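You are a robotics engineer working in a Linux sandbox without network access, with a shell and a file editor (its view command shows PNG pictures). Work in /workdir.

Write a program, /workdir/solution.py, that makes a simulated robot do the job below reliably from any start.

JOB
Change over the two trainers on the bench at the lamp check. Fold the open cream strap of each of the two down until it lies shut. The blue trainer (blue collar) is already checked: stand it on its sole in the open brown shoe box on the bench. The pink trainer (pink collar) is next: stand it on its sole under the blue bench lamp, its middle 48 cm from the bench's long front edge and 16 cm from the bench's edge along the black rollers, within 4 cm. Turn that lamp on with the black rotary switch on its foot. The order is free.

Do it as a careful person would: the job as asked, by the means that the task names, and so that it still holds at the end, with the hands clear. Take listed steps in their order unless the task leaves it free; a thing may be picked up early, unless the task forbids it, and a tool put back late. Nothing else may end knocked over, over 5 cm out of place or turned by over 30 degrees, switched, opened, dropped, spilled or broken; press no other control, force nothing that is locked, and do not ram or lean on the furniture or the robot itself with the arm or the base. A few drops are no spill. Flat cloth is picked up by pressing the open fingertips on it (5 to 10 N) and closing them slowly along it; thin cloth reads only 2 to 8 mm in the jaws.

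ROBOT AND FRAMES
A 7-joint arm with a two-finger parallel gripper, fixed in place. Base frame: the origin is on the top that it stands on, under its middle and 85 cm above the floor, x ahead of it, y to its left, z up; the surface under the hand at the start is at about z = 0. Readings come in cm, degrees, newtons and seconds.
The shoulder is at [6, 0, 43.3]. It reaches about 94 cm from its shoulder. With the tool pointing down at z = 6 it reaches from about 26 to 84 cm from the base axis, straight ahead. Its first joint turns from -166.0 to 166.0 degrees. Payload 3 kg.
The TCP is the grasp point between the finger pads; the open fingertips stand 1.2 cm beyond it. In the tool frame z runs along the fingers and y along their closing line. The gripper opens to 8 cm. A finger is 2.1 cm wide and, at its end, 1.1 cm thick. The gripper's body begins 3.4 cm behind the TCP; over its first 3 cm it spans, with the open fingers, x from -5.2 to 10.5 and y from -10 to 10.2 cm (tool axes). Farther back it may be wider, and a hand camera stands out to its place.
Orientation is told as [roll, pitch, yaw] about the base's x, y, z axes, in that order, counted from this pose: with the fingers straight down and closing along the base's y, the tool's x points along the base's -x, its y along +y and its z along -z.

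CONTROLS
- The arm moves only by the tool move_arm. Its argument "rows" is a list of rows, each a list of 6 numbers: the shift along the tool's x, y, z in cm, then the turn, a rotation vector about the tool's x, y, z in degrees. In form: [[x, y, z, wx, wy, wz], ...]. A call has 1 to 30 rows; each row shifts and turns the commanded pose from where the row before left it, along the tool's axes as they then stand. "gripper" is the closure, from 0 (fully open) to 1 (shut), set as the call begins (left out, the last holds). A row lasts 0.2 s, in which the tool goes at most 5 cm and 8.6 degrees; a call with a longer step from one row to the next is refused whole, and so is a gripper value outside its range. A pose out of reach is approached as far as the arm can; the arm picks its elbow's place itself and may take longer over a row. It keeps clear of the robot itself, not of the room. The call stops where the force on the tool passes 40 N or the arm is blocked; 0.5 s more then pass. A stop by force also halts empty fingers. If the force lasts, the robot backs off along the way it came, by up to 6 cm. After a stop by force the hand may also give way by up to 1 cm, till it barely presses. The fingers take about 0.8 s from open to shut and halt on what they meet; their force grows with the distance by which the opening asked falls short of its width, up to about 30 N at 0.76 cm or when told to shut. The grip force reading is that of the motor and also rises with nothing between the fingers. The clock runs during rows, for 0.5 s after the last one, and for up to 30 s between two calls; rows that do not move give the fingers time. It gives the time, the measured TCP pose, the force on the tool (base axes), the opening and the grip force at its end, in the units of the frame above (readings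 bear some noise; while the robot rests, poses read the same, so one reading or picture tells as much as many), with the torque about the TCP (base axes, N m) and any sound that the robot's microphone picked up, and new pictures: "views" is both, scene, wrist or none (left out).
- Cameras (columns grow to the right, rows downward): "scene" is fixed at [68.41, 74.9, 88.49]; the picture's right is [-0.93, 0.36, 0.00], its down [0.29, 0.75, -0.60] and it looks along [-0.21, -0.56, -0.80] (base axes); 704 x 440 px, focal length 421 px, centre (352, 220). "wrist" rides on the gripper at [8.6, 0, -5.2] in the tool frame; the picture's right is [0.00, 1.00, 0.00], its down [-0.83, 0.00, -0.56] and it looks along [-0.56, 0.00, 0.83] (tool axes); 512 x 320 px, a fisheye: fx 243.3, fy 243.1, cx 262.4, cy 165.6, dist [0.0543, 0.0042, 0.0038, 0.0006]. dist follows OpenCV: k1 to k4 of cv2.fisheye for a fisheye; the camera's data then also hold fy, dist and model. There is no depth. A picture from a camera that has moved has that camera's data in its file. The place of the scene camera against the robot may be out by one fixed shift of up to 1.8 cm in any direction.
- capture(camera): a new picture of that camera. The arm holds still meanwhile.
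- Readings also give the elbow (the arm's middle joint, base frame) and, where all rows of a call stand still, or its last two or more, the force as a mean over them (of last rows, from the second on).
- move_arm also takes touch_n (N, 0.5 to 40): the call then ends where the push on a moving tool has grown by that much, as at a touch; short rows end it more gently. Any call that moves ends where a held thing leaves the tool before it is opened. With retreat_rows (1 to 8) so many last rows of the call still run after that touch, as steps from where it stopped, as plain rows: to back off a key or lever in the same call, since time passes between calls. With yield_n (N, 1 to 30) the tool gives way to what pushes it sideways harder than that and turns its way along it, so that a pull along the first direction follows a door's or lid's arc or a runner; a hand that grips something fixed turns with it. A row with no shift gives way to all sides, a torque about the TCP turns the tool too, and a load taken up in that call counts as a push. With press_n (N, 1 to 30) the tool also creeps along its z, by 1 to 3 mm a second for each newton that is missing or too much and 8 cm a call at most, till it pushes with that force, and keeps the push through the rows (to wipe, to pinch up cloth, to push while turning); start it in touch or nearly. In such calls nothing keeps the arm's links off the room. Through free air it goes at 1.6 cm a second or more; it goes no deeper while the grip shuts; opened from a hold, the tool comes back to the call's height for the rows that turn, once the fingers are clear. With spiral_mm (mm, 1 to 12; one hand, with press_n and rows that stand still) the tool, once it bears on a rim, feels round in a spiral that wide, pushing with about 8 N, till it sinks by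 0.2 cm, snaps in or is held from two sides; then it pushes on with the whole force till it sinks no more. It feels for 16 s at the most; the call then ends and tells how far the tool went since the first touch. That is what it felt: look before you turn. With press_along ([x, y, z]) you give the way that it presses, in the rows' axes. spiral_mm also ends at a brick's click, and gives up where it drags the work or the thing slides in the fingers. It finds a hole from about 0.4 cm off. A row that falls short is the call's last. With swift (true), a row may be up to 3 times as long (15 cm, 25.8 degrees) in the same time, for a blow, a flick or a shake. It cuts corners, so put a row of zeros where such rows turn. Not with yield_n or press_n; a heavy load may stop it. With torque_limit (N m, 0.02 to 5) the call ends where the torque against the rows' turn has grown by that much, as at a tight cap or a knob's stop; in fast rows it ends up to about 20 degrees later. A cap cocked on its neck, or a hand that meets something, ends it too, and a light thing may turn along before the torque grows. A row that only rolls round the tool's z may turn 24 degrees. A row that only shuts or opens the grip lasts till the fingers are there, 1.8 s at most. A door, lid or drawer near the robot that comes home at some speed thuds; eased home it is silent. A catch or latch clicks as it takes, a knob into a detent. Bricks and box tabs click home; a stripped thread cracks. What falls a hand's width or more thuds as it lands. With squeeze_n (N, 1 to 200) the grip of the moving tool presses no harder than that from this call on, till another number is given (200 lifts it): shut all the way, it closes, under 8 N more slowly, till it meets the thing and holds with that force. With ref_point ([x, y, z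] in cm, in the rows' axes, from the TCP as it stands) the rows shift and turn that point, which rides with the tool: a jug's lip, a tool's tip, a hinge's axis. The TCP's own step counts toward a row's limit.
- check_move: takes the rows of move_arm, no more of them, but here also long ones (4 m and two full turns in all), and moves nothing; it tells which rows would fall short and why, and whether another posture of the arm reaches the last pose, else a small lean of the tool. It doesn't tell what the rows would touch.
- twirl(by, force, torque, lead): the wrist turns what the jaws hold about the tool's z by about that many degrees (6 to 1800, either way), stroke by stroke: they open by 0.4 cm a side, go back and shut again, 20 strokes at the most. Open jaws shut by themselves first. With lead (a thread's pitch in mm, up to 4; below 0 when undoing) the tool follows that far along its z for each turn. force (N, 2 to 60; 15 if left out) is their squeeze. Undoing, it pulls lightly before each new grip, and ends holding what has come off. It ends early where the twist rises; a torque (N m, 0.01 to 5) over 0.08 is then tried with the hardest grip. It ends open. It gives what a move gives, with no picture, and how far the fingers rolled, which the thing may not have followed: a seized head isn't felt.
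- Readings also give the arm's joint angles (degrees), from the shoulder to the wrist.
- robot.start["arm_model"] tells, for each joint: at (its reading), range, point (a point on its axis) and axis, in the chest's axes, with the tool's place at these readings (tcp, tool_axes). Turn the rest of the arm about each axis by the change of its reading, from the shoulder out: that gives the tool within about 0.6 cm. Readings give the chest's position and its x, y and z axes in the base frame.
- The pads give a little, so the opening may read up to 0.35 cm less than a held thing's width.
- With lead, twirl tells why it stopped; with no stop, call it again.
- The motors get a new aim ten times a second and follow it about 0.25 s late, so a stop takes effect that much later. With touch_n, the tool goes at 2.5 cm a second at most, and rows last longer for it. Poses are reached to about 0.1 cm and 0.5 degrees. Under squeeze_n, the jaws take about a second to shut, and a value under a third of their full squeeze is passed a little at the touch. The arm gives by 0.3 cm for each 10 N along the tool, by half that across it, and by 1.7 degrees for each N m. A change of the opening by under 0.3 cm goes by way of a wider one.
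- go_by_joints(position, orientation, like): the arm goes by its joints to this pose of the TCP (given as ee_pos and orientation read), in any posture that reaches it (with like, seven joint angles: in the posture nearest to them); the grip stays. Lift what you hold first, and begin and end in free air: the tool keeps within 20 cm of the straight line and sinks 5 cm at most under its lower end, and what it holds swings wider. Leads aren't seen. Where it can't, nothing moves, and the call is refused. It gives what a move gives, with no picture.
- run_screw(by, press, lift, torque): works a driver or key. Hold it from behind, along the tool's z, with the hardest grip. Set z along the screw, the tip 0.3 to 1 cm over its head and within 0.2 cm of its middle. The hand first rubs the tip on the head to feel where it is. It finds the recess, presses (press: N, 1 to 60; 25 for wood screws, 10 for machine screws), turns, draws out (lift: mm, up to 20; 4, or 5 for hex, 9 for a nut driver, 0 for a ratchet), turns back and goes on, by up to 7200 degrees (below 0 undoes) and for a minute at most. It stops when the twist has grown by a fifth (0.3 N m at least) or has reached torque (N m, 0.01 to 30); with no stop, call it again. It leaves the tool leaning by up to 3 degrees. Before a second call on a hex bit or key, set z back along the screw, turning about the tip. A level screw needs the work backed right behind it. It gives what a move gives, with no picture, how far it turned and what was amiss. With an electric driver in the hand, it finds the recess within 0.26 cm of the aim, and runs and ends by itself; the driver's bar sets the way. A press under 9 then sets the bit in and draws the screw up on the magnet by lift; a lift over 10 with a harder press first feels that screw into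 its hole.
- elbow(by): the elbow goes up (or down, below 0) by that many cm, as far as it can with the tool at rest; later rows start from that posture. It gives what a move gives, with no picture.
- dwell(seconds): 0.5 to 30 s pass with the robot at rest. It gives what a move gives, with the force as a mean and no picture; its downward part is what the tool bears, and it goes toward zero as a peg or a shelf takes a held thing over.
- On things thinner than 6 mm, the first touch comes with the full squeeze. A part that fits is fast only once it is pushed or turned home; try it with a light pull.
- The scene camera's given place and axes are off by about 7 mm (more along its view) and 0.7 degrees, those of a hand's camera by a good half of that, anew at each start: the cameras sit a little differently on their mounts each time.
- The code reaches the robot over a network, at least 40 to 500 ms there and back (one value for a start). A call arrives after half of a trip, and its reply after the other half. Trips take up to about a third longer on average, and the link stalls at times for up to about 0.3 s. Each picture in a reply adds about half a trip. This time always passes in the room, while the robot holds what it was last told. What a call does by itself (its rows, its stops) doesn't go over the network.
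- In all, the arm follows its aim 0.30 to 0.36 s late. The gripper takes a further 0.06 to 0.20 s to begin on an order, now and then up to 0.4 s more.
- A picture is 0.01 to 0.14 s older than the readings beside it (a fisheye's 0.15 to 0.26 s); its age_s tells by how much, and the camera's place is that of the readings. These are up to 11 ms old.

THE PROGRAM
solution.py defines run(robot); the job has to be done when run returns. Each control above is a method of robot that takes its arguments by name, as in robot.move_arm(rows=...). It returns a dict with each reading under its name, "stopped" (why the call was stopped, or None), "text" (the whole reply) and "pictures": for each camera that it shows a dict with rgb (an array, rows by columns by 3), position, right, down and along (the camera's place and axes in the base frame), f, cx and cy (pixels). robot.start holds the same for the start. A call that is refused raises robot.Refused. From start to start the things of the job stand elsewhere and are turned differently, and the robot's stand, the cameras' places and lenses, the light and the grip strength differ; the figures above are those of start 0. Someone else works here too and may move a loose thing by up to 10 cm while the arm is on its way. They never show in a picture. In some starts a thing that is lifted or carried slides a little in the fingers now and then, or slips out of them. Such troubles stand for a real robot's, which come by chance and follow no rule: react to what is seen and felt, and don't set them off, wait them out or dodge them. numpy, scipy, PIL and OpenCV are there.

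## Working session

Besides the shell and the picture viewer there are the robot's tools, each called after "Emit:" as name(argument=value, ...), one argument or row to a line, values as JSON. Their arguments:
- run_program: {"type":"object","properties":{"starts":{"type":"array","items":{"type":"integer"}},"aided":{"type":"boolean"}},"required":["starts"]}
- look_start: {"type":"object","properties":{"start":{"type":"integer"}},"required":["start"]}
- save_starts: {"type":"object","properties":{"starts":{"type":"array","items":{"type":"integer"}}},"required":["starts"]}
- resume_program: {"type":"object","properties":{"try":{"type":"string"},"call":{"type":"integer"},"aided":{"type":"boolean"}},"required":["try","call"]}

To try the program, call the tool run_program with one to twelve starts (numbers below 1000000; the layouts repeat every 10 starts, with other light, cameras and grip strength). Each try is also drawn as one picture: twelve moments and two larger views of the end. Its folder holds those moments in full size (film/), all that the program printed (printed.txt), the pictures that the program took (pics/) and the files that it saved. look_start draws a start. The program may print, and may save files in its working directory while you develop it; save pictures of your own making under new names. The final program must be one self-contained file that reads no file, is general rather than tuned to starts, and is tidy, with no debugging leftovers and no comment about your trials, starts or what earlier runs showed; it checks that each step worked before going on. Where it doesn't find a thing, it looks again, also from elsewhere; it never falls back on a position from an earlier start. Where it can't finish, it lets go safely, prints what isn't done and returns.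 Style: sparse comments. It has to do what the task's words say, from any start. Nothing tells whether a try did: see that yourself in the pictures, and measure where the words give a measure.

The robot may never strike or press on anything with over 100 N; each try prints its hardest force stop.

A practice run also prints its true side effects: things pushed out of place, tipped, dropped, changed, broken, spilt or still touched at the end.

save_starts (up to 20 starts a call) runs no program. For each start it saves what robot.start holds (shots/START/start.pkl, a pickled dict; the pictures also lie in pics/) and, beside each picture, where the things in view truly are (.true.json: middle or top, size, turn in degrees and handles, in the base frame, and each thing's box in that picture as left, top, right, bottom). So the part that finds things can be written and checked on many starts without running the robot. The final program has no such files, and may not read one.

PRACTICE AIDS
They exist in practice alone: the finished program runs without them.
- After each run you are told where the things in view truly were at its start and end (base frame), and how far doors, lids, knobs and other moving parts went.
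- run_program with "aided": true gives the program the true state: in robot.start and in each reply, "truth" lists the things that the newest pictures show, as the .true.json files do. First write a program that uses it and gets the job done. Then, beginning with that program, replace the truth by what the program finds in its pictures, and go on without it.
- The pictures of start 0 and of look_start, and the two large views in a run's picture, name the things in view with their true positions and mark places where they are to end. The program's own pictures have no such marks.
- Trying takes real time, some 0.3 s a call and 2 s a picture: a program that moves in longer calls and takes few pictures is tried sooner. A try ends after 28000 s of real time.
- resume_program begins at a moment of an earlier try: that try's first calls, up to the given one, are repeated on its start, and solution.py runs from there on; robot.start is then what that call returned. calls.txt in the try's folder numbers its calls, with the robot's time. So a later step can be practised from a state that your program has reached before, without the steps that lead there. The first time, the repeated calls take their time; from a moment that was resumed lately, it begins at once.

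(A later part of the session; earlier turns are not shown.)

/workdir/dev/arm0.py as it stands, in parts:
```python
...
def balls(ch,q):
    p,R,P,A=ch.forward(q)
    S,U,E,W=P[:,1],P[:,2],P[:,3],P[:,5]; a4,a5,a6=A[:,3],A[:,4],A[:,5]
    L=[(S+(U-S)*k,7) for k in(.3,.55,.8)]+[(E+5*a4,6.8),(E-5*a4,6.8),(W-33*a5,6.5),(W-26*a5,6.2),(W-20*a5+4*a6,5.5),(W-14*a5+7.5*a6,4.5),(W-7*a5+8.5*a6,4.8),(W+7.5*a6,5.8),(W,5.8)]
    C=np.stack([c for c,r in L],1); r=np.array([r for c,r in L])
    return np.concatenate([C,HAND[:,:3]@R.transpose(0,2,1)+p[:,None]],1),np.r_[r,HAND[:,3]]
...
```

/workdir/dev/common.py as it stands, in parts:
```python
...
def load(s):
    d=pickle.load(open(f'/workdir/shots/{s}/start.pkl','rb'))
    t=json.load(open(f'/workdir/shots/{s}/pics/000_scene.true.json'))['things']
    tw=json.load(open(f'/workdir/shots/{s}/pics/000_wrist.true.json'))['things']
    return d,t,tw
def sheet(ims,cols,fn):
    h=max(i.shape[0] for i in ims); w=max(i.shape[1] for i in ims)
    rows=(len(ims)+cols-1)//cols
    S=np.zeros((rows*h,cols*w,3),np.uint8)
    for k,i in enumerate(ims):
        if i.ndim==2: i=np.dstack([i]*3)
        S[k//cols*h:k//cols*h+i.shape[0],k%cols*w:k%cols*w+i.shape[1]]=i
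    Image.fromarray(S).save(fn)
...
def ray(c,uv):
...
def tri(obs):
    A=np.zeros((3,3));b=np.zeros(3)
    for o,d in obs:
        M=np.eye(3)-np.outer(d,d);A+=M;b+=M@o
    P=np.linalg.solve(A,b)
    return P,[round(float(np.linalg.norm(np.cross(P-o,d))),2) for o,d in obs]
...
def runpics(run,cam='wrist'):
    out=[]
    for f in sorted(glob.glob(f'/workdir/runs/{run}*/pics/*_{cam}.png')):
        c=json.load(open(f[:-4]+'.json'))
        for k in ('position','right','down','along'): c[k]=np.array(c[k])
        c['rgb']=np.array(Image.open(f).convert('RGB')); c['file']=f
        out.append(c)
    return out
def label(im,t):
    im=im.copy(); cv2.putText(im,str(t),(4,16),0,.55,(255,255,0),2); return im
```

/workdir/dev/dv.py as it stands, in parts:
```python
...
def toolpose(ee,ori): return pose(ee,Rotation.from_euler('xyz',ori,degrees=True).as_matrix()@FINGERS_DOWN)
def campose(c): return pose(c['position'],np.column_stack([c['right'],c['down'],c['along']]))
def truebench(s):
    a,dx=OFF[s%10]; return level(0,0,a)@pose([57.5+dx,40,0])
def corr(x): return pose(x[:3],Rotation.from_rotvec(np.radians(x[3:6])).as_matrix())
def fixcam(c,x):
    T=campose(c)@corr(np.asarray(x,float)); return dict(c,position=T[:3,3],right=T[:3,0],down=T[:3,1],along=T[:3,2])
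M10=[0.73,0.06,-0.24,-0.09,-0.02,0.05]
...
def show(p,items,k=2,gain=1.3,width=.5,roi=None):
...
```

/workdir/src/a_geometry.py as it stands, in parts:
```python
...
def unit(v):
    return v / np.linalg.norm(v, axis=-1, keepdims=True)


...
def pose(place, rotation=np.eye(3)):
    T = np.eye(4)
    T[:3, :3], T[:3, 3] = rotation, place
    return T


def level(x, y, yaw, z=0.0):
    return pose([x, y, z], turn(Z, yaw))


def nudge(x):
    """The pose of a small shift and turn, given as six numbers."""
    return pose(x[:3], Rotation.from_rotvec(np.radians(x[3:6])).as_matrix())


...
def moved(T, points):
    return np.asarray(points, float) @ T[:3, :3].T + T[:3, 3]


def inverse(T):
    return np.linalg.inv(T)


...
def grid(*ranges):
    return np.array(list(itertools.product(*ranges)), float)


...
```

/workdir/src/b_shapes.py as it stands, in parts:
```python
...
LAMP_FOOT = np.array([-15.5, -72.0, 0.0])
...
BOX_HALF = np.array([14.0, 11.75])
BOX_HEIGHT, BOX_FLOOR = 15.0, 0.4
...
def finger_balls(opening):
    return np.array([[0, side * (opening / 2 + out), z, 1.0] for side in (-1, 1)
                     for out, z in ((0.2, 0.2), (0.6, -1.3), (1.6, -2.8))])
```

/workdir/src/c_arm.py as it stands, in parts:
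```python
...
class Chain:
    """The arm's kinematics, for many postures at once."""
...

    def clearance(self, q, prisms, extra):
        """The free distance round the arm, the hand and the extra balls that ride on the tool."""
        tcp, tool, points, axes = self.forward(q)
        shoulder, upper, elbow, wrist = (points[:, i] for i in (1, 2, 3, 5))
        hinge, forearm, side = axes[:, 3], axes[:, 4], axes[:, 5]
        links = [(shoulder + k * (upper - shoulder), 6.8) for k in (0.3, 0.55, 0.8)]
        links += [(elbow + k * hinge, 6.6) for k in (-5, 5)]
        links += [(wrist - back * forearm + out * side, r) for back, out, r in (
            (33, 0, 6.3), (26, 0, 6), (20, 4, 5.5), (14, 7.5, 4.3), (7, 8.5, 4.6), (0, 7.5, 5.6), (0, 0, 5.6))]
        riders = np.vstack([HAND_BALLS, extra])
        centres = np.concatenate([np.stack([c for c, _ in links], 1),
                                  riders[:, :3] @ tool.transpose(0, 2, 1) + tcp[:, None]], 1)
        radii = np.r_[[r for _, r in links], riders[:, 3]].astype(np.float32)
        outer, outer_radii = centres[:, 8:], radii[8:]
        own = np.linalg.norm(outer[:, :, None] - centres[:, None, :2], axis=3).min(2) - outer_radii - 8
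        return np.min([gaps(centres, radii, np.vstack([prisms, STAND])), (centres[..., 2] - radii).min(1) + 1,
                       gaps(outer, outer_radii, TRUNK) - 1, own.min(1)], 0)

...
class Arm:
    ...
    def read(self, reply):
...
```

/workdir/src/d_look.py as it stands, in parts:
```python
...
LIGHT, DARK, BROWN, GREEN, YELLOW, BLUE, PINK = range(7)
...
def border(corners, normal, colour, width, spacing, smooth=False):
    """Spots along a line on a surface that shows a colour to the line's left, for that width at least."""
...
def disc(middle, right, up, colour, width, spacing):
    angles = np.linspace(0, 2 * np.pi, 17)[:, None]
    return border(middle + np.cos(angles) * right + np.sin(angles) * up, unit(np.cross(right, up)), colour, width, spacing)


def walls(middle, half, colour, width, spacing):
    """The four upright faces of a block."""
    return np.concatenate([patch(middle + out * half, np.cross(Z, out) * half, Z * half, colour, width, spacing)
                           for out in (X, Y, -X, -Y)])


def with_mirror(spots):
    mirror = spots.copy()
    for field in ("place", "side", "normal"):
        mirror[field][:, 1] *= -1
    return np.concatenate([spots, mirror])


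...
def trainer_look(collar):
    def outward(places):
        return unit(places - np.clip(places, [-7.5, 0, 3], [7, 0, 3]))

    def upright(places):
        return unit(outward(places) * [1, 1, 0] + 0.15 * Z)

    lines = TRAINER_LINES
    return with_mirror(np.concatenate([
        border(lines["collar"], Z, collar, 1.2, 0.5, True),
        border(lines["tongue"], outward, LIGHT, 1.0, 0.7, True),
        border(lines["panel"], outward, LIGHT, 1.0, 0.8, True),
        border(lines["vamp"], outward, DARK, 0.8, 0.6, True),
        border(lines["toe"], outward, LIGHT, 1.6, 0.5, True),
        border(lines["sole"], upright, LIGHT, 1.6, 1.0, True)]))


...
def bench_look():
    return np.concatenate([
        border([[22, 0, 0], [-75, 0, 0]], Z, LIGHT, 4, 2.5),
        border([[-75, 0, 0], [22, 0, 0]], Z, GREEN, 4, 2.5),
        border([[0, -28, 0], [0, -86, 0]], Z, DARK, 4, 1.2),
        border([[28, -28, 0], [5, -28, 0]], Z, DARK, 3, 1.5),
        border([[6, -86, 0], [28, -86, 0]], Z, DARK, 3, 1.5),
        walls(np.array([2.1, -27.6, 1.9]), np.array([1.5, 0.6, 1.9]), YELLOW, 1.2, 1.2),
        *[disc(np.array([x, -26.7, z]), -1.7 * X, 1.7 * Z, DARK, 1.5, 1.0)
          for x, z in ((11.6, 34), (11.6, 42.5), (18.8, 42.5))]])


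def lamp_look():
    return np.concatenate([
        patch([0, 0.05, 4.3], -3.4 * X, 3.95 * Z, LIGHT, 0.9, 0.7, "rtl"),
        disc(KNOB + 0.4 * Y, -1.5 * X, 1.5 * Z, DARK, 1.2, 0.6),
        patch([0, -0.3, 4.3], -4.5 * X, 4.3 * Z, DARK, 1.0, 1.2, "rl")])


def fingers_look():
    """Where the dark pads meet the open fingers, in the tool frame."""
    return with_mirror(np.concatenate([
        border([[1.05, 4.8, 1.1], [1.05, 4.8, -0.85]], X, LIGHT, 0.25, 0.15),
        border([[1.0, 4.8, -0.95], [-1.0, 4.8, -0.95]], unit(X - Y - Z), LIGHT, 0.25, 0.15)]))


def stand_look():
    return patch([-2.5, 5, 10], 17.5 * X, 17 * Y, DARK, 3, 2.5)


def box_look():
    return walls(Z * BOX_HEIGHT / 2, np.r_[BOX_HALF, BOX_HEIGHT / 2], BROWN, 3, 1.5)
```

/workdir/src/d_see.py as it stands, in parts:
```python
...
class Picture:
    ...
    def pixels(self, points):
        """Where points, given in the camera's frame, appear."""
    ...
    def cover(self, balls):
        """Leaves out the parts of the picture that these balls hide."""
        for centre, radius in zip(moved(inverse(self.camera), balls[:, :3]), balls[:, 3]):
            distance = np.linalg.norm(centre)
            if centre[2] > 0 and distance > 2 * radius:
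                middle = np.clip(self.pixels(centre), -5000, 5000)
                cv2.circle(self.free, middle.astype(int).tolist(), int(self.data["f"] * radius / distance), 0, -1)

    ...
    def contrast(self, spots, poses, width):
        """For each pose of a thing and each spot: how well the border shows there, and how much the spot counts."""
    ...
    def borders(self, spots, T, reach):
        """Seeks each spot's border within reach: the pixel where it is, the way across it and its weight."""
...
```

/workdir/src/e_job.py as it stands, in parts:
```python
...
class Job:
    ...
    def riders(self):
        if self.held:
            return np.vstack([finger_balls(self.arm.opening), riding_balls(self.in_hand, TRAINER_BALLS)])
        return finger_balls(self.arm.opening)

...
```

View /workdir/viz/a.png

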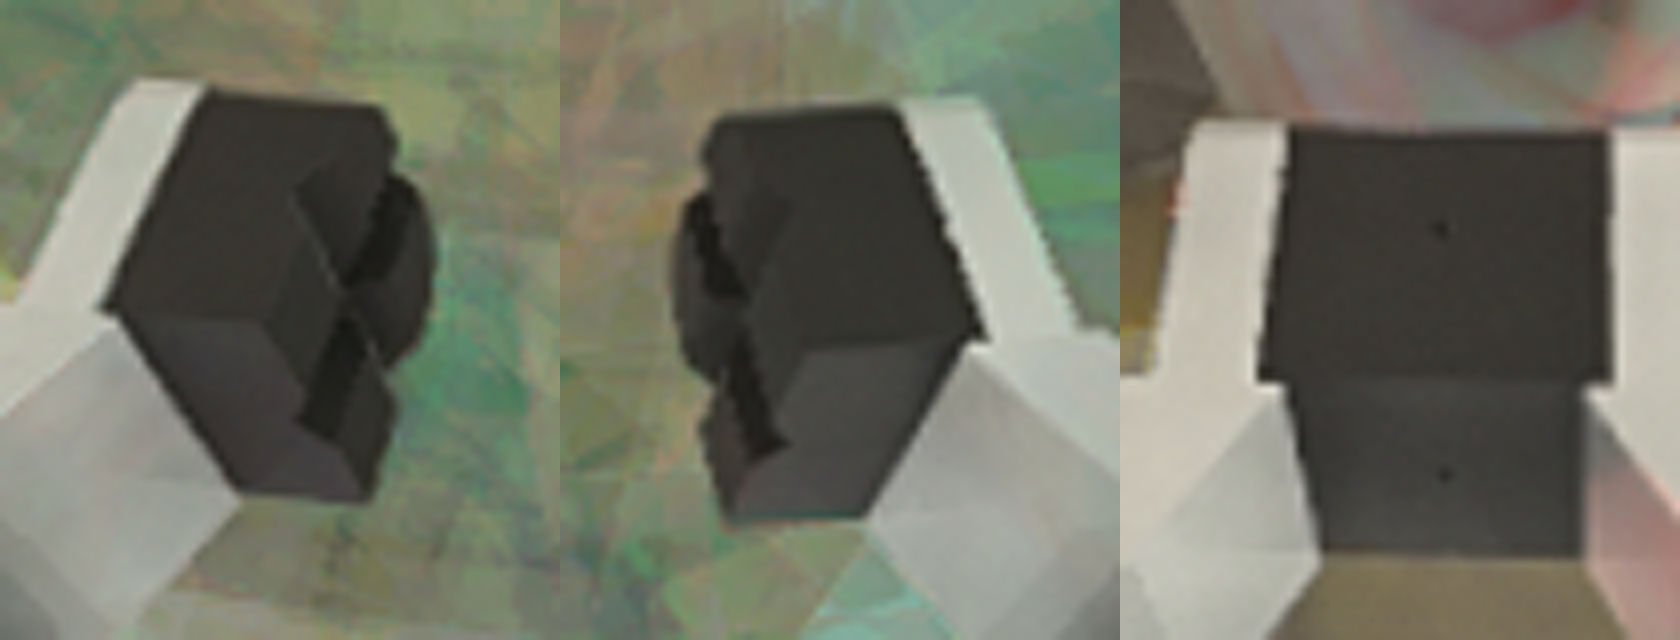

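```bash
cd /workdir; python3 - <<'E'
exec(open('/workdir/dev/dv.py').read())
M=[]
for s in range(60):
    d=load(s)[0]; M.append(inverse(toolpose(d['ee_pos'],d['orientation']))@campose(d['pictures']['wrist']))
M=np.array(M); Rm=Rotation.from_matrix(M[:,:3,:3]).mean(); print(M[:,:3,3].mean(0),Rm.as_matrix().round(4).tolist(),M[10,:3,3],np.degrees((Rm.inv()*Rotation.from_matrix(M[:,:3,:3])).as_rotvec().std(0)))
mount=pose(M[:,:3,3].mean(0),Rm.as_matrix())@corr(np.array(M10))
c=dict(c:=load(10)[0]['pictures']['wrist'],position=mount[:3,3],right=mount[:3,0],down=mount[:3,1],along=mount[:3,2])
def px(u,v):
    k=u//560; return [(u%560+.5)/8-.5+(110,320,205)[k],(v+.5)/8-.5+220]
for name,pts in dict(top=[(207,85),(893,100),(1287,125),(1612,128)],corner=[(103,308),(988,342),(1258,380),(1614,385)],c2=[(118,317),(968,345),(1283,385),(1590,392)],far=[(240,493),(868,517),(1322,553),(1585,560)]).items():
    obs=[]
    for (u,v),(m,o) in zip(pts,((-1,0),(1,0),(-1,4),(1,4))):
        Mi=np.array([1,m,1]); obs.append((c['position']*Mi+[0,o,0],ray(c,px(u,v))*Mi))
    print(name,*tri(obs))
E
```

```text
[ 8.63 -0.02 -5.13] [[0.0, -0.827, -0.5621], [1.0, 0.0, -0.0], [0.0, -0.5621, 0.827]] [ 8.66 -0.08 -5.15] [0.04 0.05 0.05]
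top [1.   4.83 0.95] [0.02, 0.04, 0.04, 0.02]
corner [ 1.05  4.81 -0.6 ] [0.04, 0.07, 0.06, 0.03]
c2 [ 1.06  4.7  -0.63] [0.03, 0.06, 0.07, 0.04]
far [-0.62  4.69 -0.62] [0.04, 0.07, 0.06, 0.03]
```

```bash
cd /workdir; python3 - <<'E'
p='src/d_look.py'; s=open(p).read()
s=s.replace('''        border([[1.05, 4.8, 1.1], [1.05, 4.8, -0.85]], X, LIGHT, 0.25, 0.15),
        border([[1.0, 4.8, -0.95], [-1.0, 4.8, -0.95]], unit(X - Y - Z), LIGHT, 0.25, 0.15)]))''','''        border([[1.0, 4.83, 0.95], [1.05, 4.81, -0.6]], X, LIGHT, 0.25, 0.1),
        border([[1.06, 4.7, -0.63], [-0.62, 4.7, -0.62]], -Z, LIGHT, 0.25, 0.1),
        border([[1.0, 4.05, 0.95], [1.0, 4.8, 0.95]], X, LIGHT, 0.25, 0.15)]))''')
open(p,'w').write(s)
E
cat > dev/t_mount.py <<'E'
exec(open('/workdir/dev/dv.py').read())
MOUNT=pose([8.63,0,-5.13],np.array([[0.0, -0.827, -0.5621], [1.0, 0.0, -0.0], [0.0, -0.5621, 0.827]]))
def mount(c):
    p=Picture(c); p.camera=MOUNT; F=fingers_look()
    G=[nudge(np.r_[g,0,0,0]) for g in grid(*[np.arange(-1.2,1.21,.15)]*2,np.arange(-1,1.1,.25))]
    con,w=p.contrast(F,[MOUNT@inverse(g)@inverse(MOUNT) for g in G],.25); sc=(con*w).mean(1); x0=np.r_[G[sc.argmax()][:3,3],0,0,0]
    x=x0+fit([(p,F,lambda x:MOUNT@inverse(nudge(x0+x))@inverse(MOUNT))],[.5]*3+[.3]*3,(.2,.1,.1))
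    con,w=p.contrast(F,[MOUNT@inverse(nudge(x))@inverse(MOUNT)],.15)
    return x,(con*w).mean(),p
if __name__=='__main__':
    XS=[];ims=[]
    for s in range(60):
        x,sc,p=mount(load(s)[0]['pictures']['wrist']); XS.append(x)
        if s<12 or sc<.55: print(s,x,round(sc,2)); ims.append(label(show(p,[(fingers_look(),MOUNT@inverse(nudge(x))@inverse(MOUNT))],k=2,roi=(100,210,320,100),width=.15),s))
    print(np.mean(XS,0),np.std(XS,0)); sheet(ims[:24],3,'viz/a.png')
    print(np.array([mount(c)[0] for c in runpics('003')[::3]]))
E
python3 dev/t_mount.py
```

```text
0 [ 0.32  0.05 -0.37 -0.01 -0.09 -0.22] 0.95
1 [ 0.06 -0.12 -0.38 -0.01 -0.06 -0.11] 0.86
2 [ 0.07 -0.27  0.51 -0.    0.06  0.08] 0.97
3 [ 0.16  0.04 -0.1  -0.02 -0.07 -0.16] 0.66
4 [-0.09  0.06 -0.04  0.    0.04  0.06] 0.84
5 [ 0.07 -0.25 -0.39 -0.01  0.02  0.05] 0.88
6 [-0.03  0.39 -0.75  0.01  0.02  0.13] 0.89
7 [-0.09  0.17 -0.73  0.02  0.01  0.04] 0.87
8 [-0.21 -0.53  0.1   0.    0.03  0.06] 1.0
9 [-0.17 -0.05  0.19 -0.    0.03  0.08] 1.0
10 [ 1.18 -0.22 -0.99 -0.01  0.04  0.08] 0.74
11 [-0.08  0.23 -0.33 -0.    0.05  0.11] 0.81
[ 0.04 -0.01 -0.15  0.    0.   -0.  ] [0.26 0.26 0.41 0.01 0.05 0.12]
[[ 1.18 -0.22 -0.99 -0.01  0.04  0.08]
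 [ 0.67  0.11 -0.22  0.01  0.05  0.12]
 [ 0.67  0.09 -0.21  0.    0.04  0.06]
 [ 0.67  0.1  -0.21  0.01  0.01 -0.03]
 [ 0.28 -0.21 -1.   -0.    0.03  0.09]
 [ 0.67  0.1  -0.21  0.02 -0.   -0.03]
 [ 0.66  0.11 -0.2   0.01 -0.02 -0.13]
 [ 0.67  0.09 -0.21  0.01  0.04  0.03]
 [ 0.29 -0.2  -0.99 -0.   -0.02  0.01]]
```

View /workdir/viz/a.png

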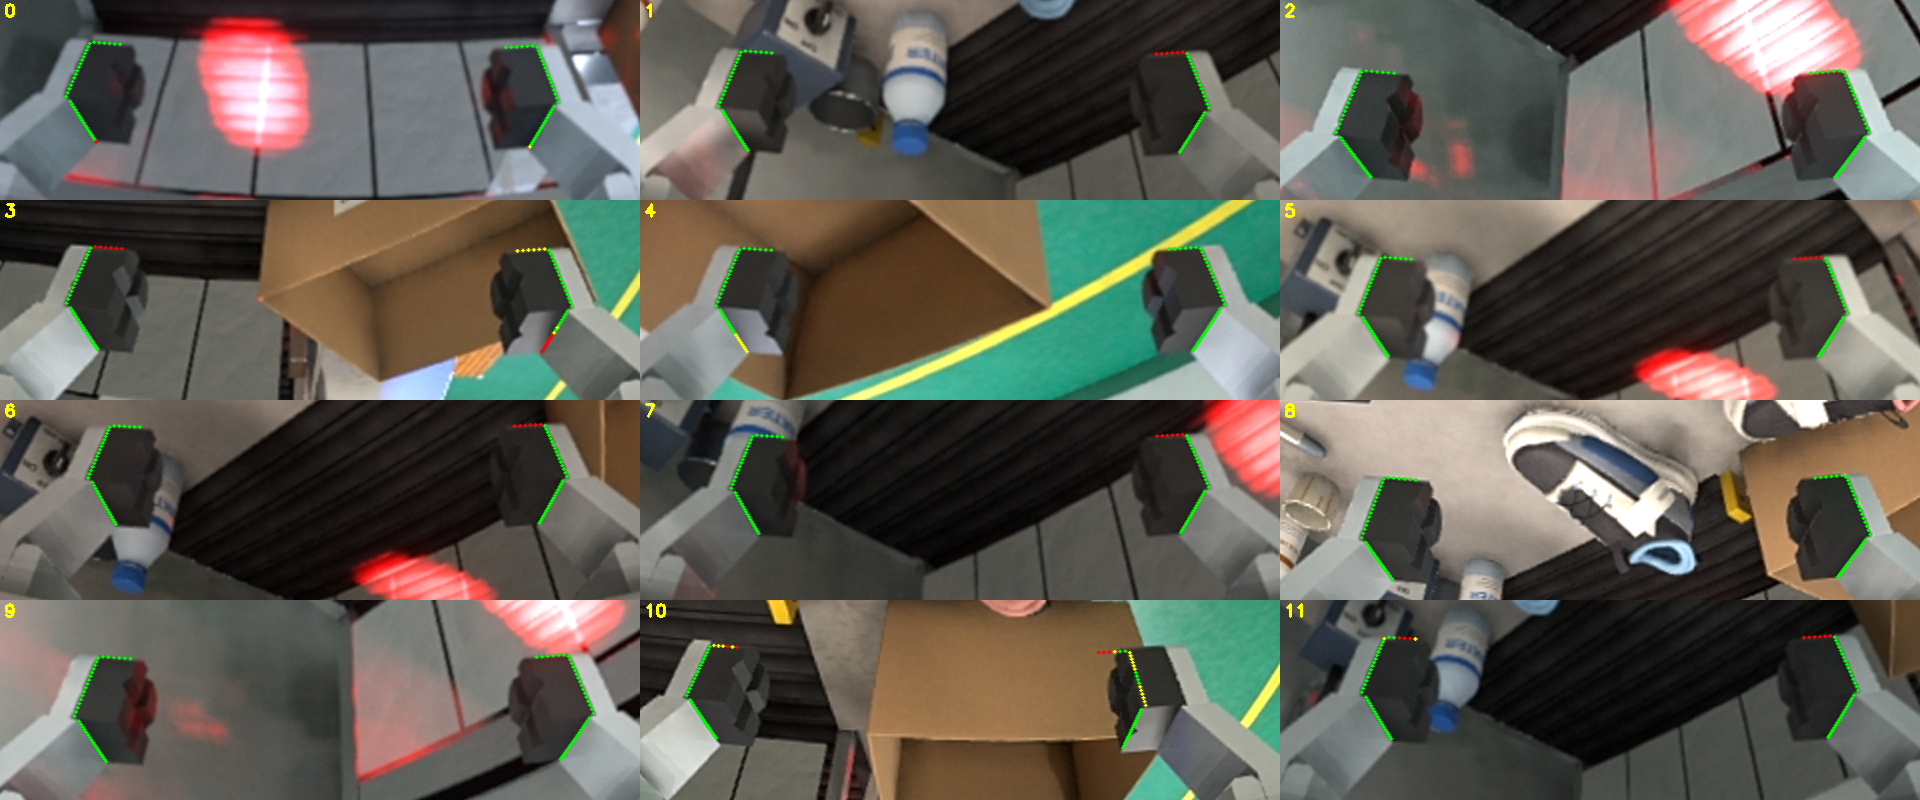

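```bash
cd /workdir; python3 - <<'E'
p='src/d_look.py'; s=open(p).read()
s=s.replace("[1.05, 4.81, -0.6]], X, LIGHT, 0.25, 0.1)","[1.05, 4.81, -0.6]], X, LIGHT, 0.25, 0.05)").replace("-Z, LIGHT, 0.25, 0.1)","-Z, LIGHT, 0.25, 0.15)")
s=s.replace('border(lines["vamp"], outward, DARK','border(lines["vamp"], outward, LIGHT')
s=s.replace('''        border([[28, -28, 0], [5, -28, 0]], Z, DARK, 3, 1.5),
        border([[6, -86, 0], [28, -86, 0]], Z, DARK, 3, 1.5),
        walls(np.array([2.1, -27.6, 1.9]), np.array([1.5, 0.6, 1.9]), YELLOW, 1.2, 1.2),''','''        border([[28, -29, 0], [5, -29, 0]], Z, DARK, 3, 1.5),
        border([[6, -85, 0], [28, -85, 0]], Z, DARK, 3, 1.5),
        outline([2.1, -28.8], [1.5, 0.6], 5, YELLOW, 1.2, 1.2),''')
a=s.index('def walls('); b=s.index('def with_mirror')
s=s[:a]+'''def outline(middle, half, height, colour, width, spacing):
    """The edges at which a standing block of one colour ends against what lies behind it."""
    parts = []
    for out in (X, Y, -X, -Y):
        right = np.cross(Z, out)
        left_foot, right_foot = (np.r_[middle, 0] + (out + way * right) * np.r_[half, 0] for way in (-1, 1))
        for corners, slope, normal in (([left_foot, right_foot], -Z, out + 0.2 * Z),
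                                       ([right_foot + height * Z, left_foot + height * Z], Z, 0.3 * Z - out),
                                       ([right_foot, right_foot + height * Z], right, out - right),
                                       ([left_foot + height * Z, left_foot], -right, out + right)):
            parts.append(border(corners, unit(normal), colour, width, spacing if slope[2] else 2 * spacing))
            parts[-1]["side"] = -unit(out + slope)
    return np.concatenate(parts)


'''+s[b:]
s=s.replace("walls(Z * BOX_HEIGHT / 2, np.r_[BOX_HALF, BOX_HEIGHT / 2], BROWN, 3, 1.5)","outline([0, 0], BOX_HALF, BOX_HEIGHT, BROWN, 3, 1.2)")
open(p,'w').write(s)
E
python3 dev/t_mount.py | tail -11
cat > dev/calib.py <<'E'
exec(open('/workdir/dev/t_mount.py').read().split("if __name__")[0])
def robot_balls(d):
    ch=Chain(d); q=np.array([d['joint angles']],float)
    return ch.balls(q,finger_balls(8))
def things(s,t):
    out=[]; seen=set()
    for th in t:
        if th['name']=='left trainer':
            n=BLUE if r2b(s,th['centre'])[1]<12 else PINK
            if n not in seen: out.append((trainer_look(n),level(*th['centre'][:2],th['yaw']),n)); seen.add(n)
        if th['name']=='box' and BROWN not in seen: out.append((box_look(),level(*th['top'][:2],th['yaw']),BROWN)); seen.add(BROWN)
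    return out
def layout(s):
    return things(s,[t for k in range(s%10,60,10) for t in load(k)[1]+load(k)[2]])
if __name__=='__main__':
    C={}; ims=[]; L={k:layout(k) for k in range(10)}
    for s in range(60):
        d,t,tw=load(s); p=Picture(d['pictures']['scene']); cen,rad=robot_balls(d); p.cover(np.c_[cen[0],rad]); B=truebench(s)
        items=[(bench_look(),B),(lamp_look(),B@pose(LAMP_FOOT)),(stand_look(),np.eye(4))]+[i[:2] for i in L[s%10]]
        G=[np.r_[g,0,0,0,0] for g in grid(*[np.arange(-6,6.1,1)]*2)]
        sc=0
        for sp,T in items:
            c,w=p.contrast(sp,[p.given@inverse(nudge(g))@inverse(p.given)@T for g in G],1.2); sc=sc+(c*w).sum(1)
        x0=G[sc.argmax()]
        x=x0+fit([(p,sp,lambda x,T=T:p.given@inverse(nudge(x0+x))@inverse(p.given)@T) for sp,T in items],[2,2,2,1,1,1],(2,1.5,1,1,.5,.5))
        p.camera=p.given@nudge(x); C[s]=dict(scene=x,wrist=mount(d['pictures']['wrist'])[0])
        sc=[(lambda c,w:(c*w).sum()/(w.sum()+1))(*p.contrast(sp,[T],.5)) for sp,T in items]
        print(s,x,np.array(sc))
        if s in(0,2,9,37): ims.append(show(p,items,k=1.45))
    sheet(ims,2,'viz/a.png'); pickle.dump(C,open('dev/calib.pkl','wb')); print(np.mean([c['scene'] for c in C.values()],0),np.std([c['scene'] for c in C.values()],0))
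E
python3 - <<'E'
p='/workdir/src/c_arm.py'; s=open(p).read()
s=s.replace('''    def clearance(self, q, prisms, extra):
        """The free distance round the arm, the hand and the extra balls that ride on the tool."""
''','''    def balls(self, q, extra):
        """Centres and radii of balls that cover the arm, the hand and the extra balls that ride on the tool."""
''').replace('''        radii = np.r_[[r for _, r in links], riders[:, 3]].astype(np.float32)
''','''        return centres, np.r_[[r for _, r in links], riders[:, 3]].astype(np.float32)

    def clearance(self, q, prisms, extra):
        centres, radii = self.balls(q, extra)
''')
open(p,'w').write(s)
E
time python3 dev/calib.py | awk 'NR<=14 || NR>=58'
```

```text
11 [-0.08  0.23 -0.34  0.    0.04  0.12] 0.84
[ 0.02  0.01 -0.1   0.01 -0.   -0.  ] [0.24 0.25 0.39 0.01 0.05 0.11]
[[ 0.66  0.1  -0.2   0.01 -0.02 -0.12]
 [ 0.67  0.11 -0.21  0.01  0.04  0.1 ]
 [ 0.67  0.1  -0.21  0.    0.04  0.06]
 [ 0.67  0.1  -0.2   0.03  0.   -0.05]
 [ 0.67  0.1  -0.2   0.01  0.05  0.02]
 [ 0.66  0.1  -0.2   0.02  0.   -0.04]
 [ 0.65  0.11 -0.2   0.01 -0.02 -0.13]
 [ 0.67  0.1  -0.2   0.02  0.04  0.04]
 [ 0.67  0.09 -0.19  0.    0.09  0.13]]
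0 [ 0.76 -1.1  -0.6   0.25  0.67 -0.93] [0.68 0.73 0.14 0.63 0.42 0.55]
1 [-0.48 -2.75  1.91 -0.03  0.8  -0.34] [0.64 0.66 0.26 0.68 0.4  0.59]
2 [-0.44 -0.44 -1.52  0.32 -0.07  0.31] [0.57 0.69 0.2  0.68 0.64 0.72]
3 [-0.1   0.1  -0.55  0.1   0.41 -0.4 ] [0.64 0.72 0.12 0.69 0.42 0.57]
4 [ 0.94 -0.98 -0.04  0.   -0.42  0.66] [ 0.48  0.75 -0.12  0.65  0.72  0.71]
5 [ 0.75 -0.67 -1.48 -0.18  0.12 -0.37] [0.58 0.77 0.39 0.61 0.59 0.72]
6 [ 0.12 -0.47  0.75 -0.1  -0.01  0.21] [0.45 0.71 0.07 0.73 0.72 0.67]
7 [-0.01 -0.67 -0.85 -0.68 -0.13 -0.28] [0.5  0.76 0.25 0.69 0.68 0.71]
8 [-0.71 -0.12 -0.31 -0.34 -0.04 -0.42] [0.53 0.69 0.38 0.69 0.66 0.73]
9 [-0.69 -0.6  -0.08  0.31  0.38 -0.51] [0.41 0.74 0.16 0.72 0.7  0.47]
10 [ 0.03 -0.87 -0.82  0.47 -0.04 -0.83] [0.44 0.73 0.3  0.53 0.65 0.55]
11 [ 0.35 -0.46  0.31  0.    0.62  0.41] [0.35 0.68 0.28 0.69 0.67 0.69]
12 [-0.48 -1.01 -0.55  0.62 -0.19 -0.46] [0.39 0.55 0.39 0.68 0.63 0.69]
13 [ 0.92 -1.56 -1.81  0.37 -0.03  0.06] [0.47 0.75 0.1  0.71 0.68 0.74]
57 [-1.08 -0.37 -1.15 -0.73 -0.06  0.11] [0.56 0.74 0.38 0.61 0.69 0.71]
58 [ 0.74 -1.39  1.32  0.41  0.58  0.1 ] [0.32 0.69 0.35 0.57 0.6  0.71]
59 [ 0.35 -0.56 -1.33  0.29 -0.05 -0.2 ] [0.44 0.76 0.52 0.72 0.77 0.68]
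[-0.18 -0.67 -0.51  0.05  0.02 -0.15] [0.7  0.74 1.01 0.33 0.34 0.44]
real	0m34.896s
user	0m34.755s
sys	0m0.640s
```

View /workdir/viz/a.png

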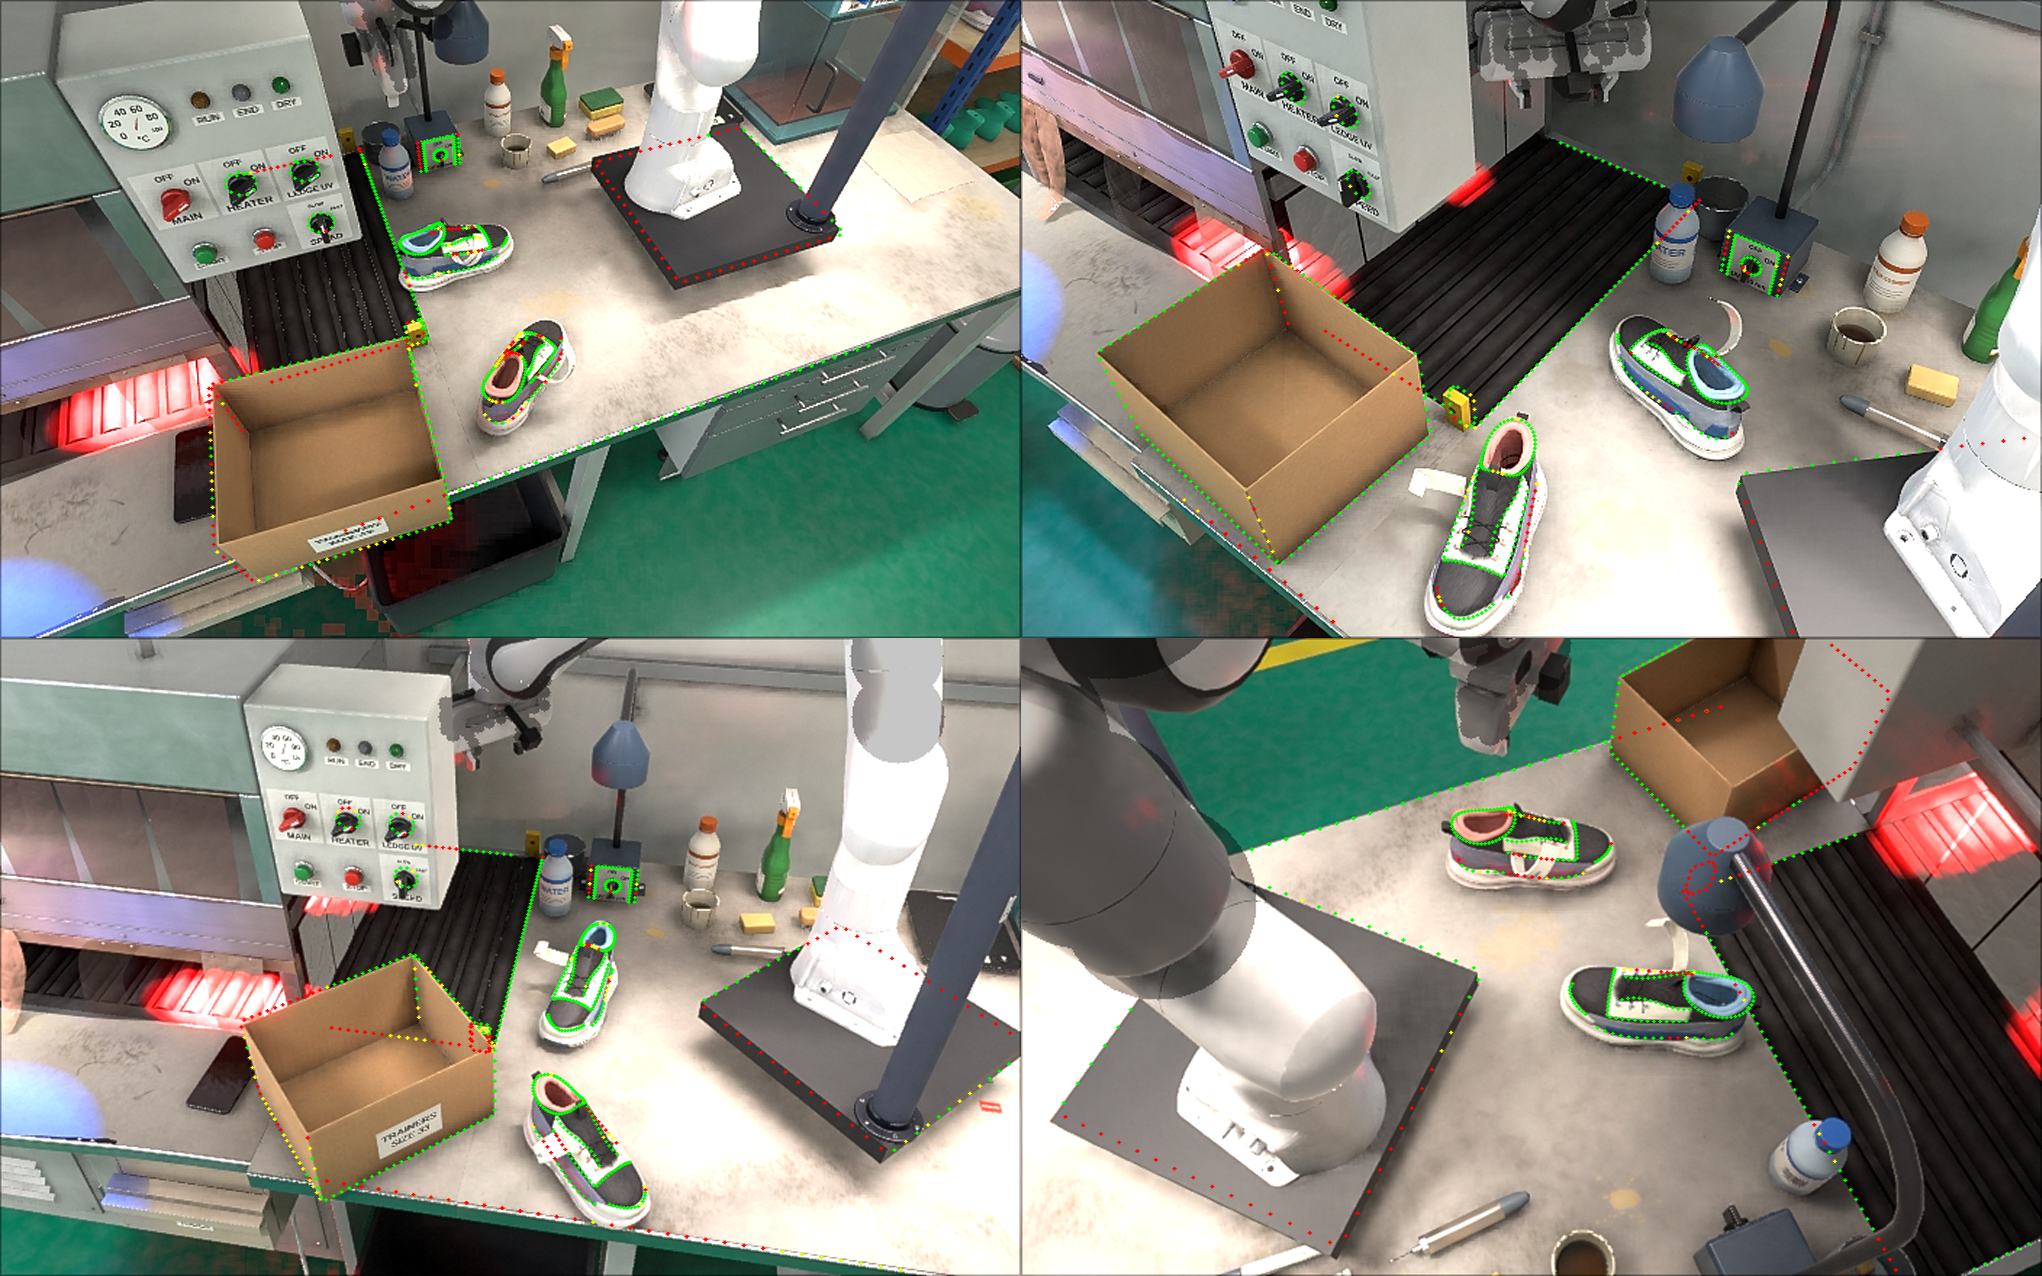

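```bash
cd /workdir; cat > dev/data.py <<'E'
exec(open('/workdir/dev/calib.py').read().split("if __name__=='__main__':\n    C={}")[0])
CAL=pickle.load(open('/workdir/dev/calib.pkl','rb')); LAY={k:layout(k) for k in range(10)}
def start_pics(starts=range(60),cams=('scene','wrist')):
    for s in starts:
        d=load(s)[0]; cen,rad=robot_balls(d)
        for cam in cams:
            p=Picture(d['pictures'][cam]); p.camera=p.given@nudge(CAL[s][cam]); p.cover(np.c_[cen[0],rad+.5] if cam=='scene' else np.c_[cen[0],rad][-6:]); yield s,cam,p
E
cat > dev/refine.py <<'E'
exec(open('/workdir/dev/data.py').read())
data=[(s,p) for s,cam,p in start_pics(range(40))]+[(10,Picture(fixcam(c,M10))) for c in runpics('003')]
for s,p in data: p.maps=p.maps.astype(np.float16)
def gather(spots,where,reach):
    rows=[]
    for s,p in data:
        for T,sp in where(s,spots):
            m=p.maps; p.maps=m.astype(np.float32); uv,ac,w=p.borders(sp,T,reach); p.maps=m
            f=lambda d:((p.pixels(moved(inverse(p.camera)@T,sp['place']+d))-uv)*ac).sum(1)
            r=f(0*X); J=np.stack([(f(.05*e)-r)/.05 for e in (X,Y,Z)],1); rows.append((r,J,w))
    return [np.array(a) for a in zip(*rows)]
def solve(r,J,w,W,sig=.5):
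    A=(J[:,:,None,:]*W[None,:,:,None]).reshape(r.size,-1); r=r.ravel(); w=w.ravel(); x=np.zeros(A.shape[1])
    for _ in range(10):
        ww=w/(1+((r+A@x)/1.)**2); x=-np.linalg.solve(A.T@(ww[:,None]*A)+np.eye(len(x))/sig**2*30,A.T@(ww*r))
    return x.reshape(-1,3),np.sqrt((w*np.minimum((r+A@x)**2,9)).sum()/w.sum()),w.mean()
if __name__=='__main__':
    def trainers(s,sp):
        for _,T,n in LAY[s%10]:
            if n!=BROWN:
                q=sp.copy(); q['colour']=np.where(sp['colour']==PINK,n,sp['colour']); yield T,q
    full=dict(TRAINER_LINES); out={}
    for name in full:
        V=np.array(full[name],float)
        for it,reach in enumerate((.9,.6,.5)):
            keep=border; got={}
            def border(c,*a,**k):
                sp=keep(c,*a,**k)
                if c is TRAINER_LINES[name]: got['s']=sp
                return sp
            TRAINER_LINES[name]=V; trainer_look(PINK); border=keep; sp=got['s']; n=len(sp)
            way=np.r_[0,np.cumsum(np.linalg.norm(np.diff(V,axis=0),axis=1))]; st=np.linspace(0,way[-1],n+1); W=CubicSpline(way,np.eye(len(V)))((st[1:]+st[:-1])/2)
            r,J,w=gather(with_mirror(sp),trainers,reach); J[:,n:,1]*=-1
            d,e,m=solve(r,J,w,np.vstack([W,W])); d[V[:,1]==0,1]=0; V=V+d
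            asym=solve(r[:,:n],J[:,:n],w[:,:n],np.ones((n,1)))[0]-solve(r[:,n:],J[:,n:],w[:,n:],np.ones((n,1)))[0]
        TRAINER_LINES[name]=V; print(f'    "{name}": {V.round(2).tolist()},',round(e,2),round(m,2),asym)
    for name,sp in dict(frontL=border([[22,0,0],[-75,0,0]],Z,LIGHT,4,2.5),frontG=border([[-75,0,0],[22,0,0]],Z,GREEN,4,2.5),rol=border([[0,-29,0],[0,-85,0]],Z,DARK,4,1.2),
        near=border([[28,-29,0],[5,-29,0]],Z,DARK,3,1.5),far=border([[6,-85,0],[28,-85,0]],Z,DARK,3,1.5),stop=outline([2.1,-28.8],[1.5,.6],5,YELLOW,1.2,1.2),
        knob=disc(np.array([11.6,-26.7,34]),-1.7*X,1.7*Z,DARK,1.5,1.)).items():
        r,J,w=gather(sp,lambda s,sp:[(truebench(s),sp)],1.2); print(name,*solve(r,J,w,np.ones((len(sp),1))),[round(float(a.mean()),2) for a in np.array_split(w.mean(0),8)])
    sp=lamp_look(); r,J,w=gather(sp,lambda s,sp:[(truebench(s)@pose(LAMP_FOOT),sp)],.7); print('lamp',*solve(r,J,w,np.ones((len(sp),1))),w.mean(0).round(1))
    sp=box_look(); r,J,w=gather(sp,lambda s,sp:[(T,sp) for _,T,n in LAY[s%10] if n==BROWN],.7); J=np.stack([(J*sp['side']).sum(2)]+[0*r]*2,2); print('box',*solve(r,J,w,np.ones((len(sp),1))))
E
time python3 dev/refine.py
```

```text
    "collar": [[-2.15, 0.0, 12.07], [-2.73, 1.69, 11.07], [-4.51, 2.38, 10.23], [-7.31, 2.82, 9.63], [-9.47, 2.05, 10.34], [-10.57, 0.0, 11.03]], 0.77 0.66 [[-0.    0.16  0.02]]
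    "tongue": [[-3.65, 2.33, 10.04], [-1.64, 2.27, 9.53], [-0.6, 2.02, 9.05], [4.86, 1.7, 6.82]], 0.69 0.65 [[ 0.21  0.15 -0.04]]
    "panel": [[5.63, 3.39, 5.35], [1.05, 3.38, 6.71], [-3.86, 3.11, 8.09]], 0.67 0.43 [[-0.15  0.09 -0.  ]]
    "vamp": [[5.86, 0.0, 6.54], [5.71, 1.94, 6.29], [5.67, 3.3, 5.38]], 0.49 0.66 [[-0.02 -0.07  0.  ]]
    "toe": [[8.01, 3.28, 4.22], [10.11, 1.79, 4.72], [10.66, 0.0, 4.64]], 0.9 0.33 [[-0.11 -0.37 -0.08]]
    "sole": [[-10.69, 0.0, 3.28], [-8.97, 2.38, 3.78], [-5.52, 3.32, 3.98], [-2.34, 3.72, 2.8], [3.37, 4.31, 2.65], [6.97, 4.07, 3.12]], 0.64 0.27 [[-0.1   0.11 -0.02]]
frontL [[-0.    0.22 -0.17]] 1.0181552358826 0.37838300567464545 [0.24, 0.47, 0.6, 0.52, 0.4, 0.33, 0.24, 0.19]
frontG [[ 0.    0.25 -0.34]] 1.073174958701179 0.3647940800035513 [0.18, 0.24, 0.32, 0.4, 0.52, 0.58, 0.46, 0.19]
rol [[ 0.03 -0.   -0.15]] 0.7623664063311059 0.6573902395280493 [0.79, 0.74, 0.66, 0.73, 0.75, 0.71, 0.48, 0.34]
near [[-0.   -0.03 -0.08]] 0.9661871598044767 0.46662979379941993 [0.41, 0.4, 0.43, 0.48, 0.45, 0.48, 0.53, 0.56]
far [[-0.    0.14 -0.11]] 0.7117576805634743 0.5783842209996961 [0.53, 0.58, 0.62, 0.59, 0.57, 0.57, 0.6, 0.56]
stop [[-0.    0.45  0.17]] 1.2139364879577068 0.25881094266278903 [0.21, 0.22, 0.16, 0.46, 0.4, 0.11, 0.4, 0.1]
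knob [[ 0.07  0.02 -0.09]] 1.141615553216319 0.36252551382749065 [0.38, 0.37, 0.36, 0.37, 0.36, 0.29, 0.37, 0.37]
lamp [[-0.02  0.01 -0.02]] 0.5908875918709374 0.5549117194695712 [0.6 0.7 0.7 0.7 0.7 0.7 0.7 0.7 0.7 0.7 0.7 0.6 0.6 0.6 0.6 0.6 0.7 0.6 0.6 0.7 0.6 0.6 0.6 0.7 0.7 0.7 0.7 0.7 0.7 0.7 0.7 0.7 0.7 0.7 0.7 0.7 0.7 0.7 0.7 0.7 0.7 0.7 0.7 0.7 0.7 0.3 0.4 0.7 0.7
 0.7 0.6 0.3 0.2 0.3 0.3 0.3 0.3 0.2 0.  0.  0.1 0.1 0.1 0.1 0.2 0.5]
box [[ 0.1 -0.  -0. ]] 0.7866073641221467 0.20983679675504463
real	0m43.934s
user	0m39.741s
sys	0m6.740s
```

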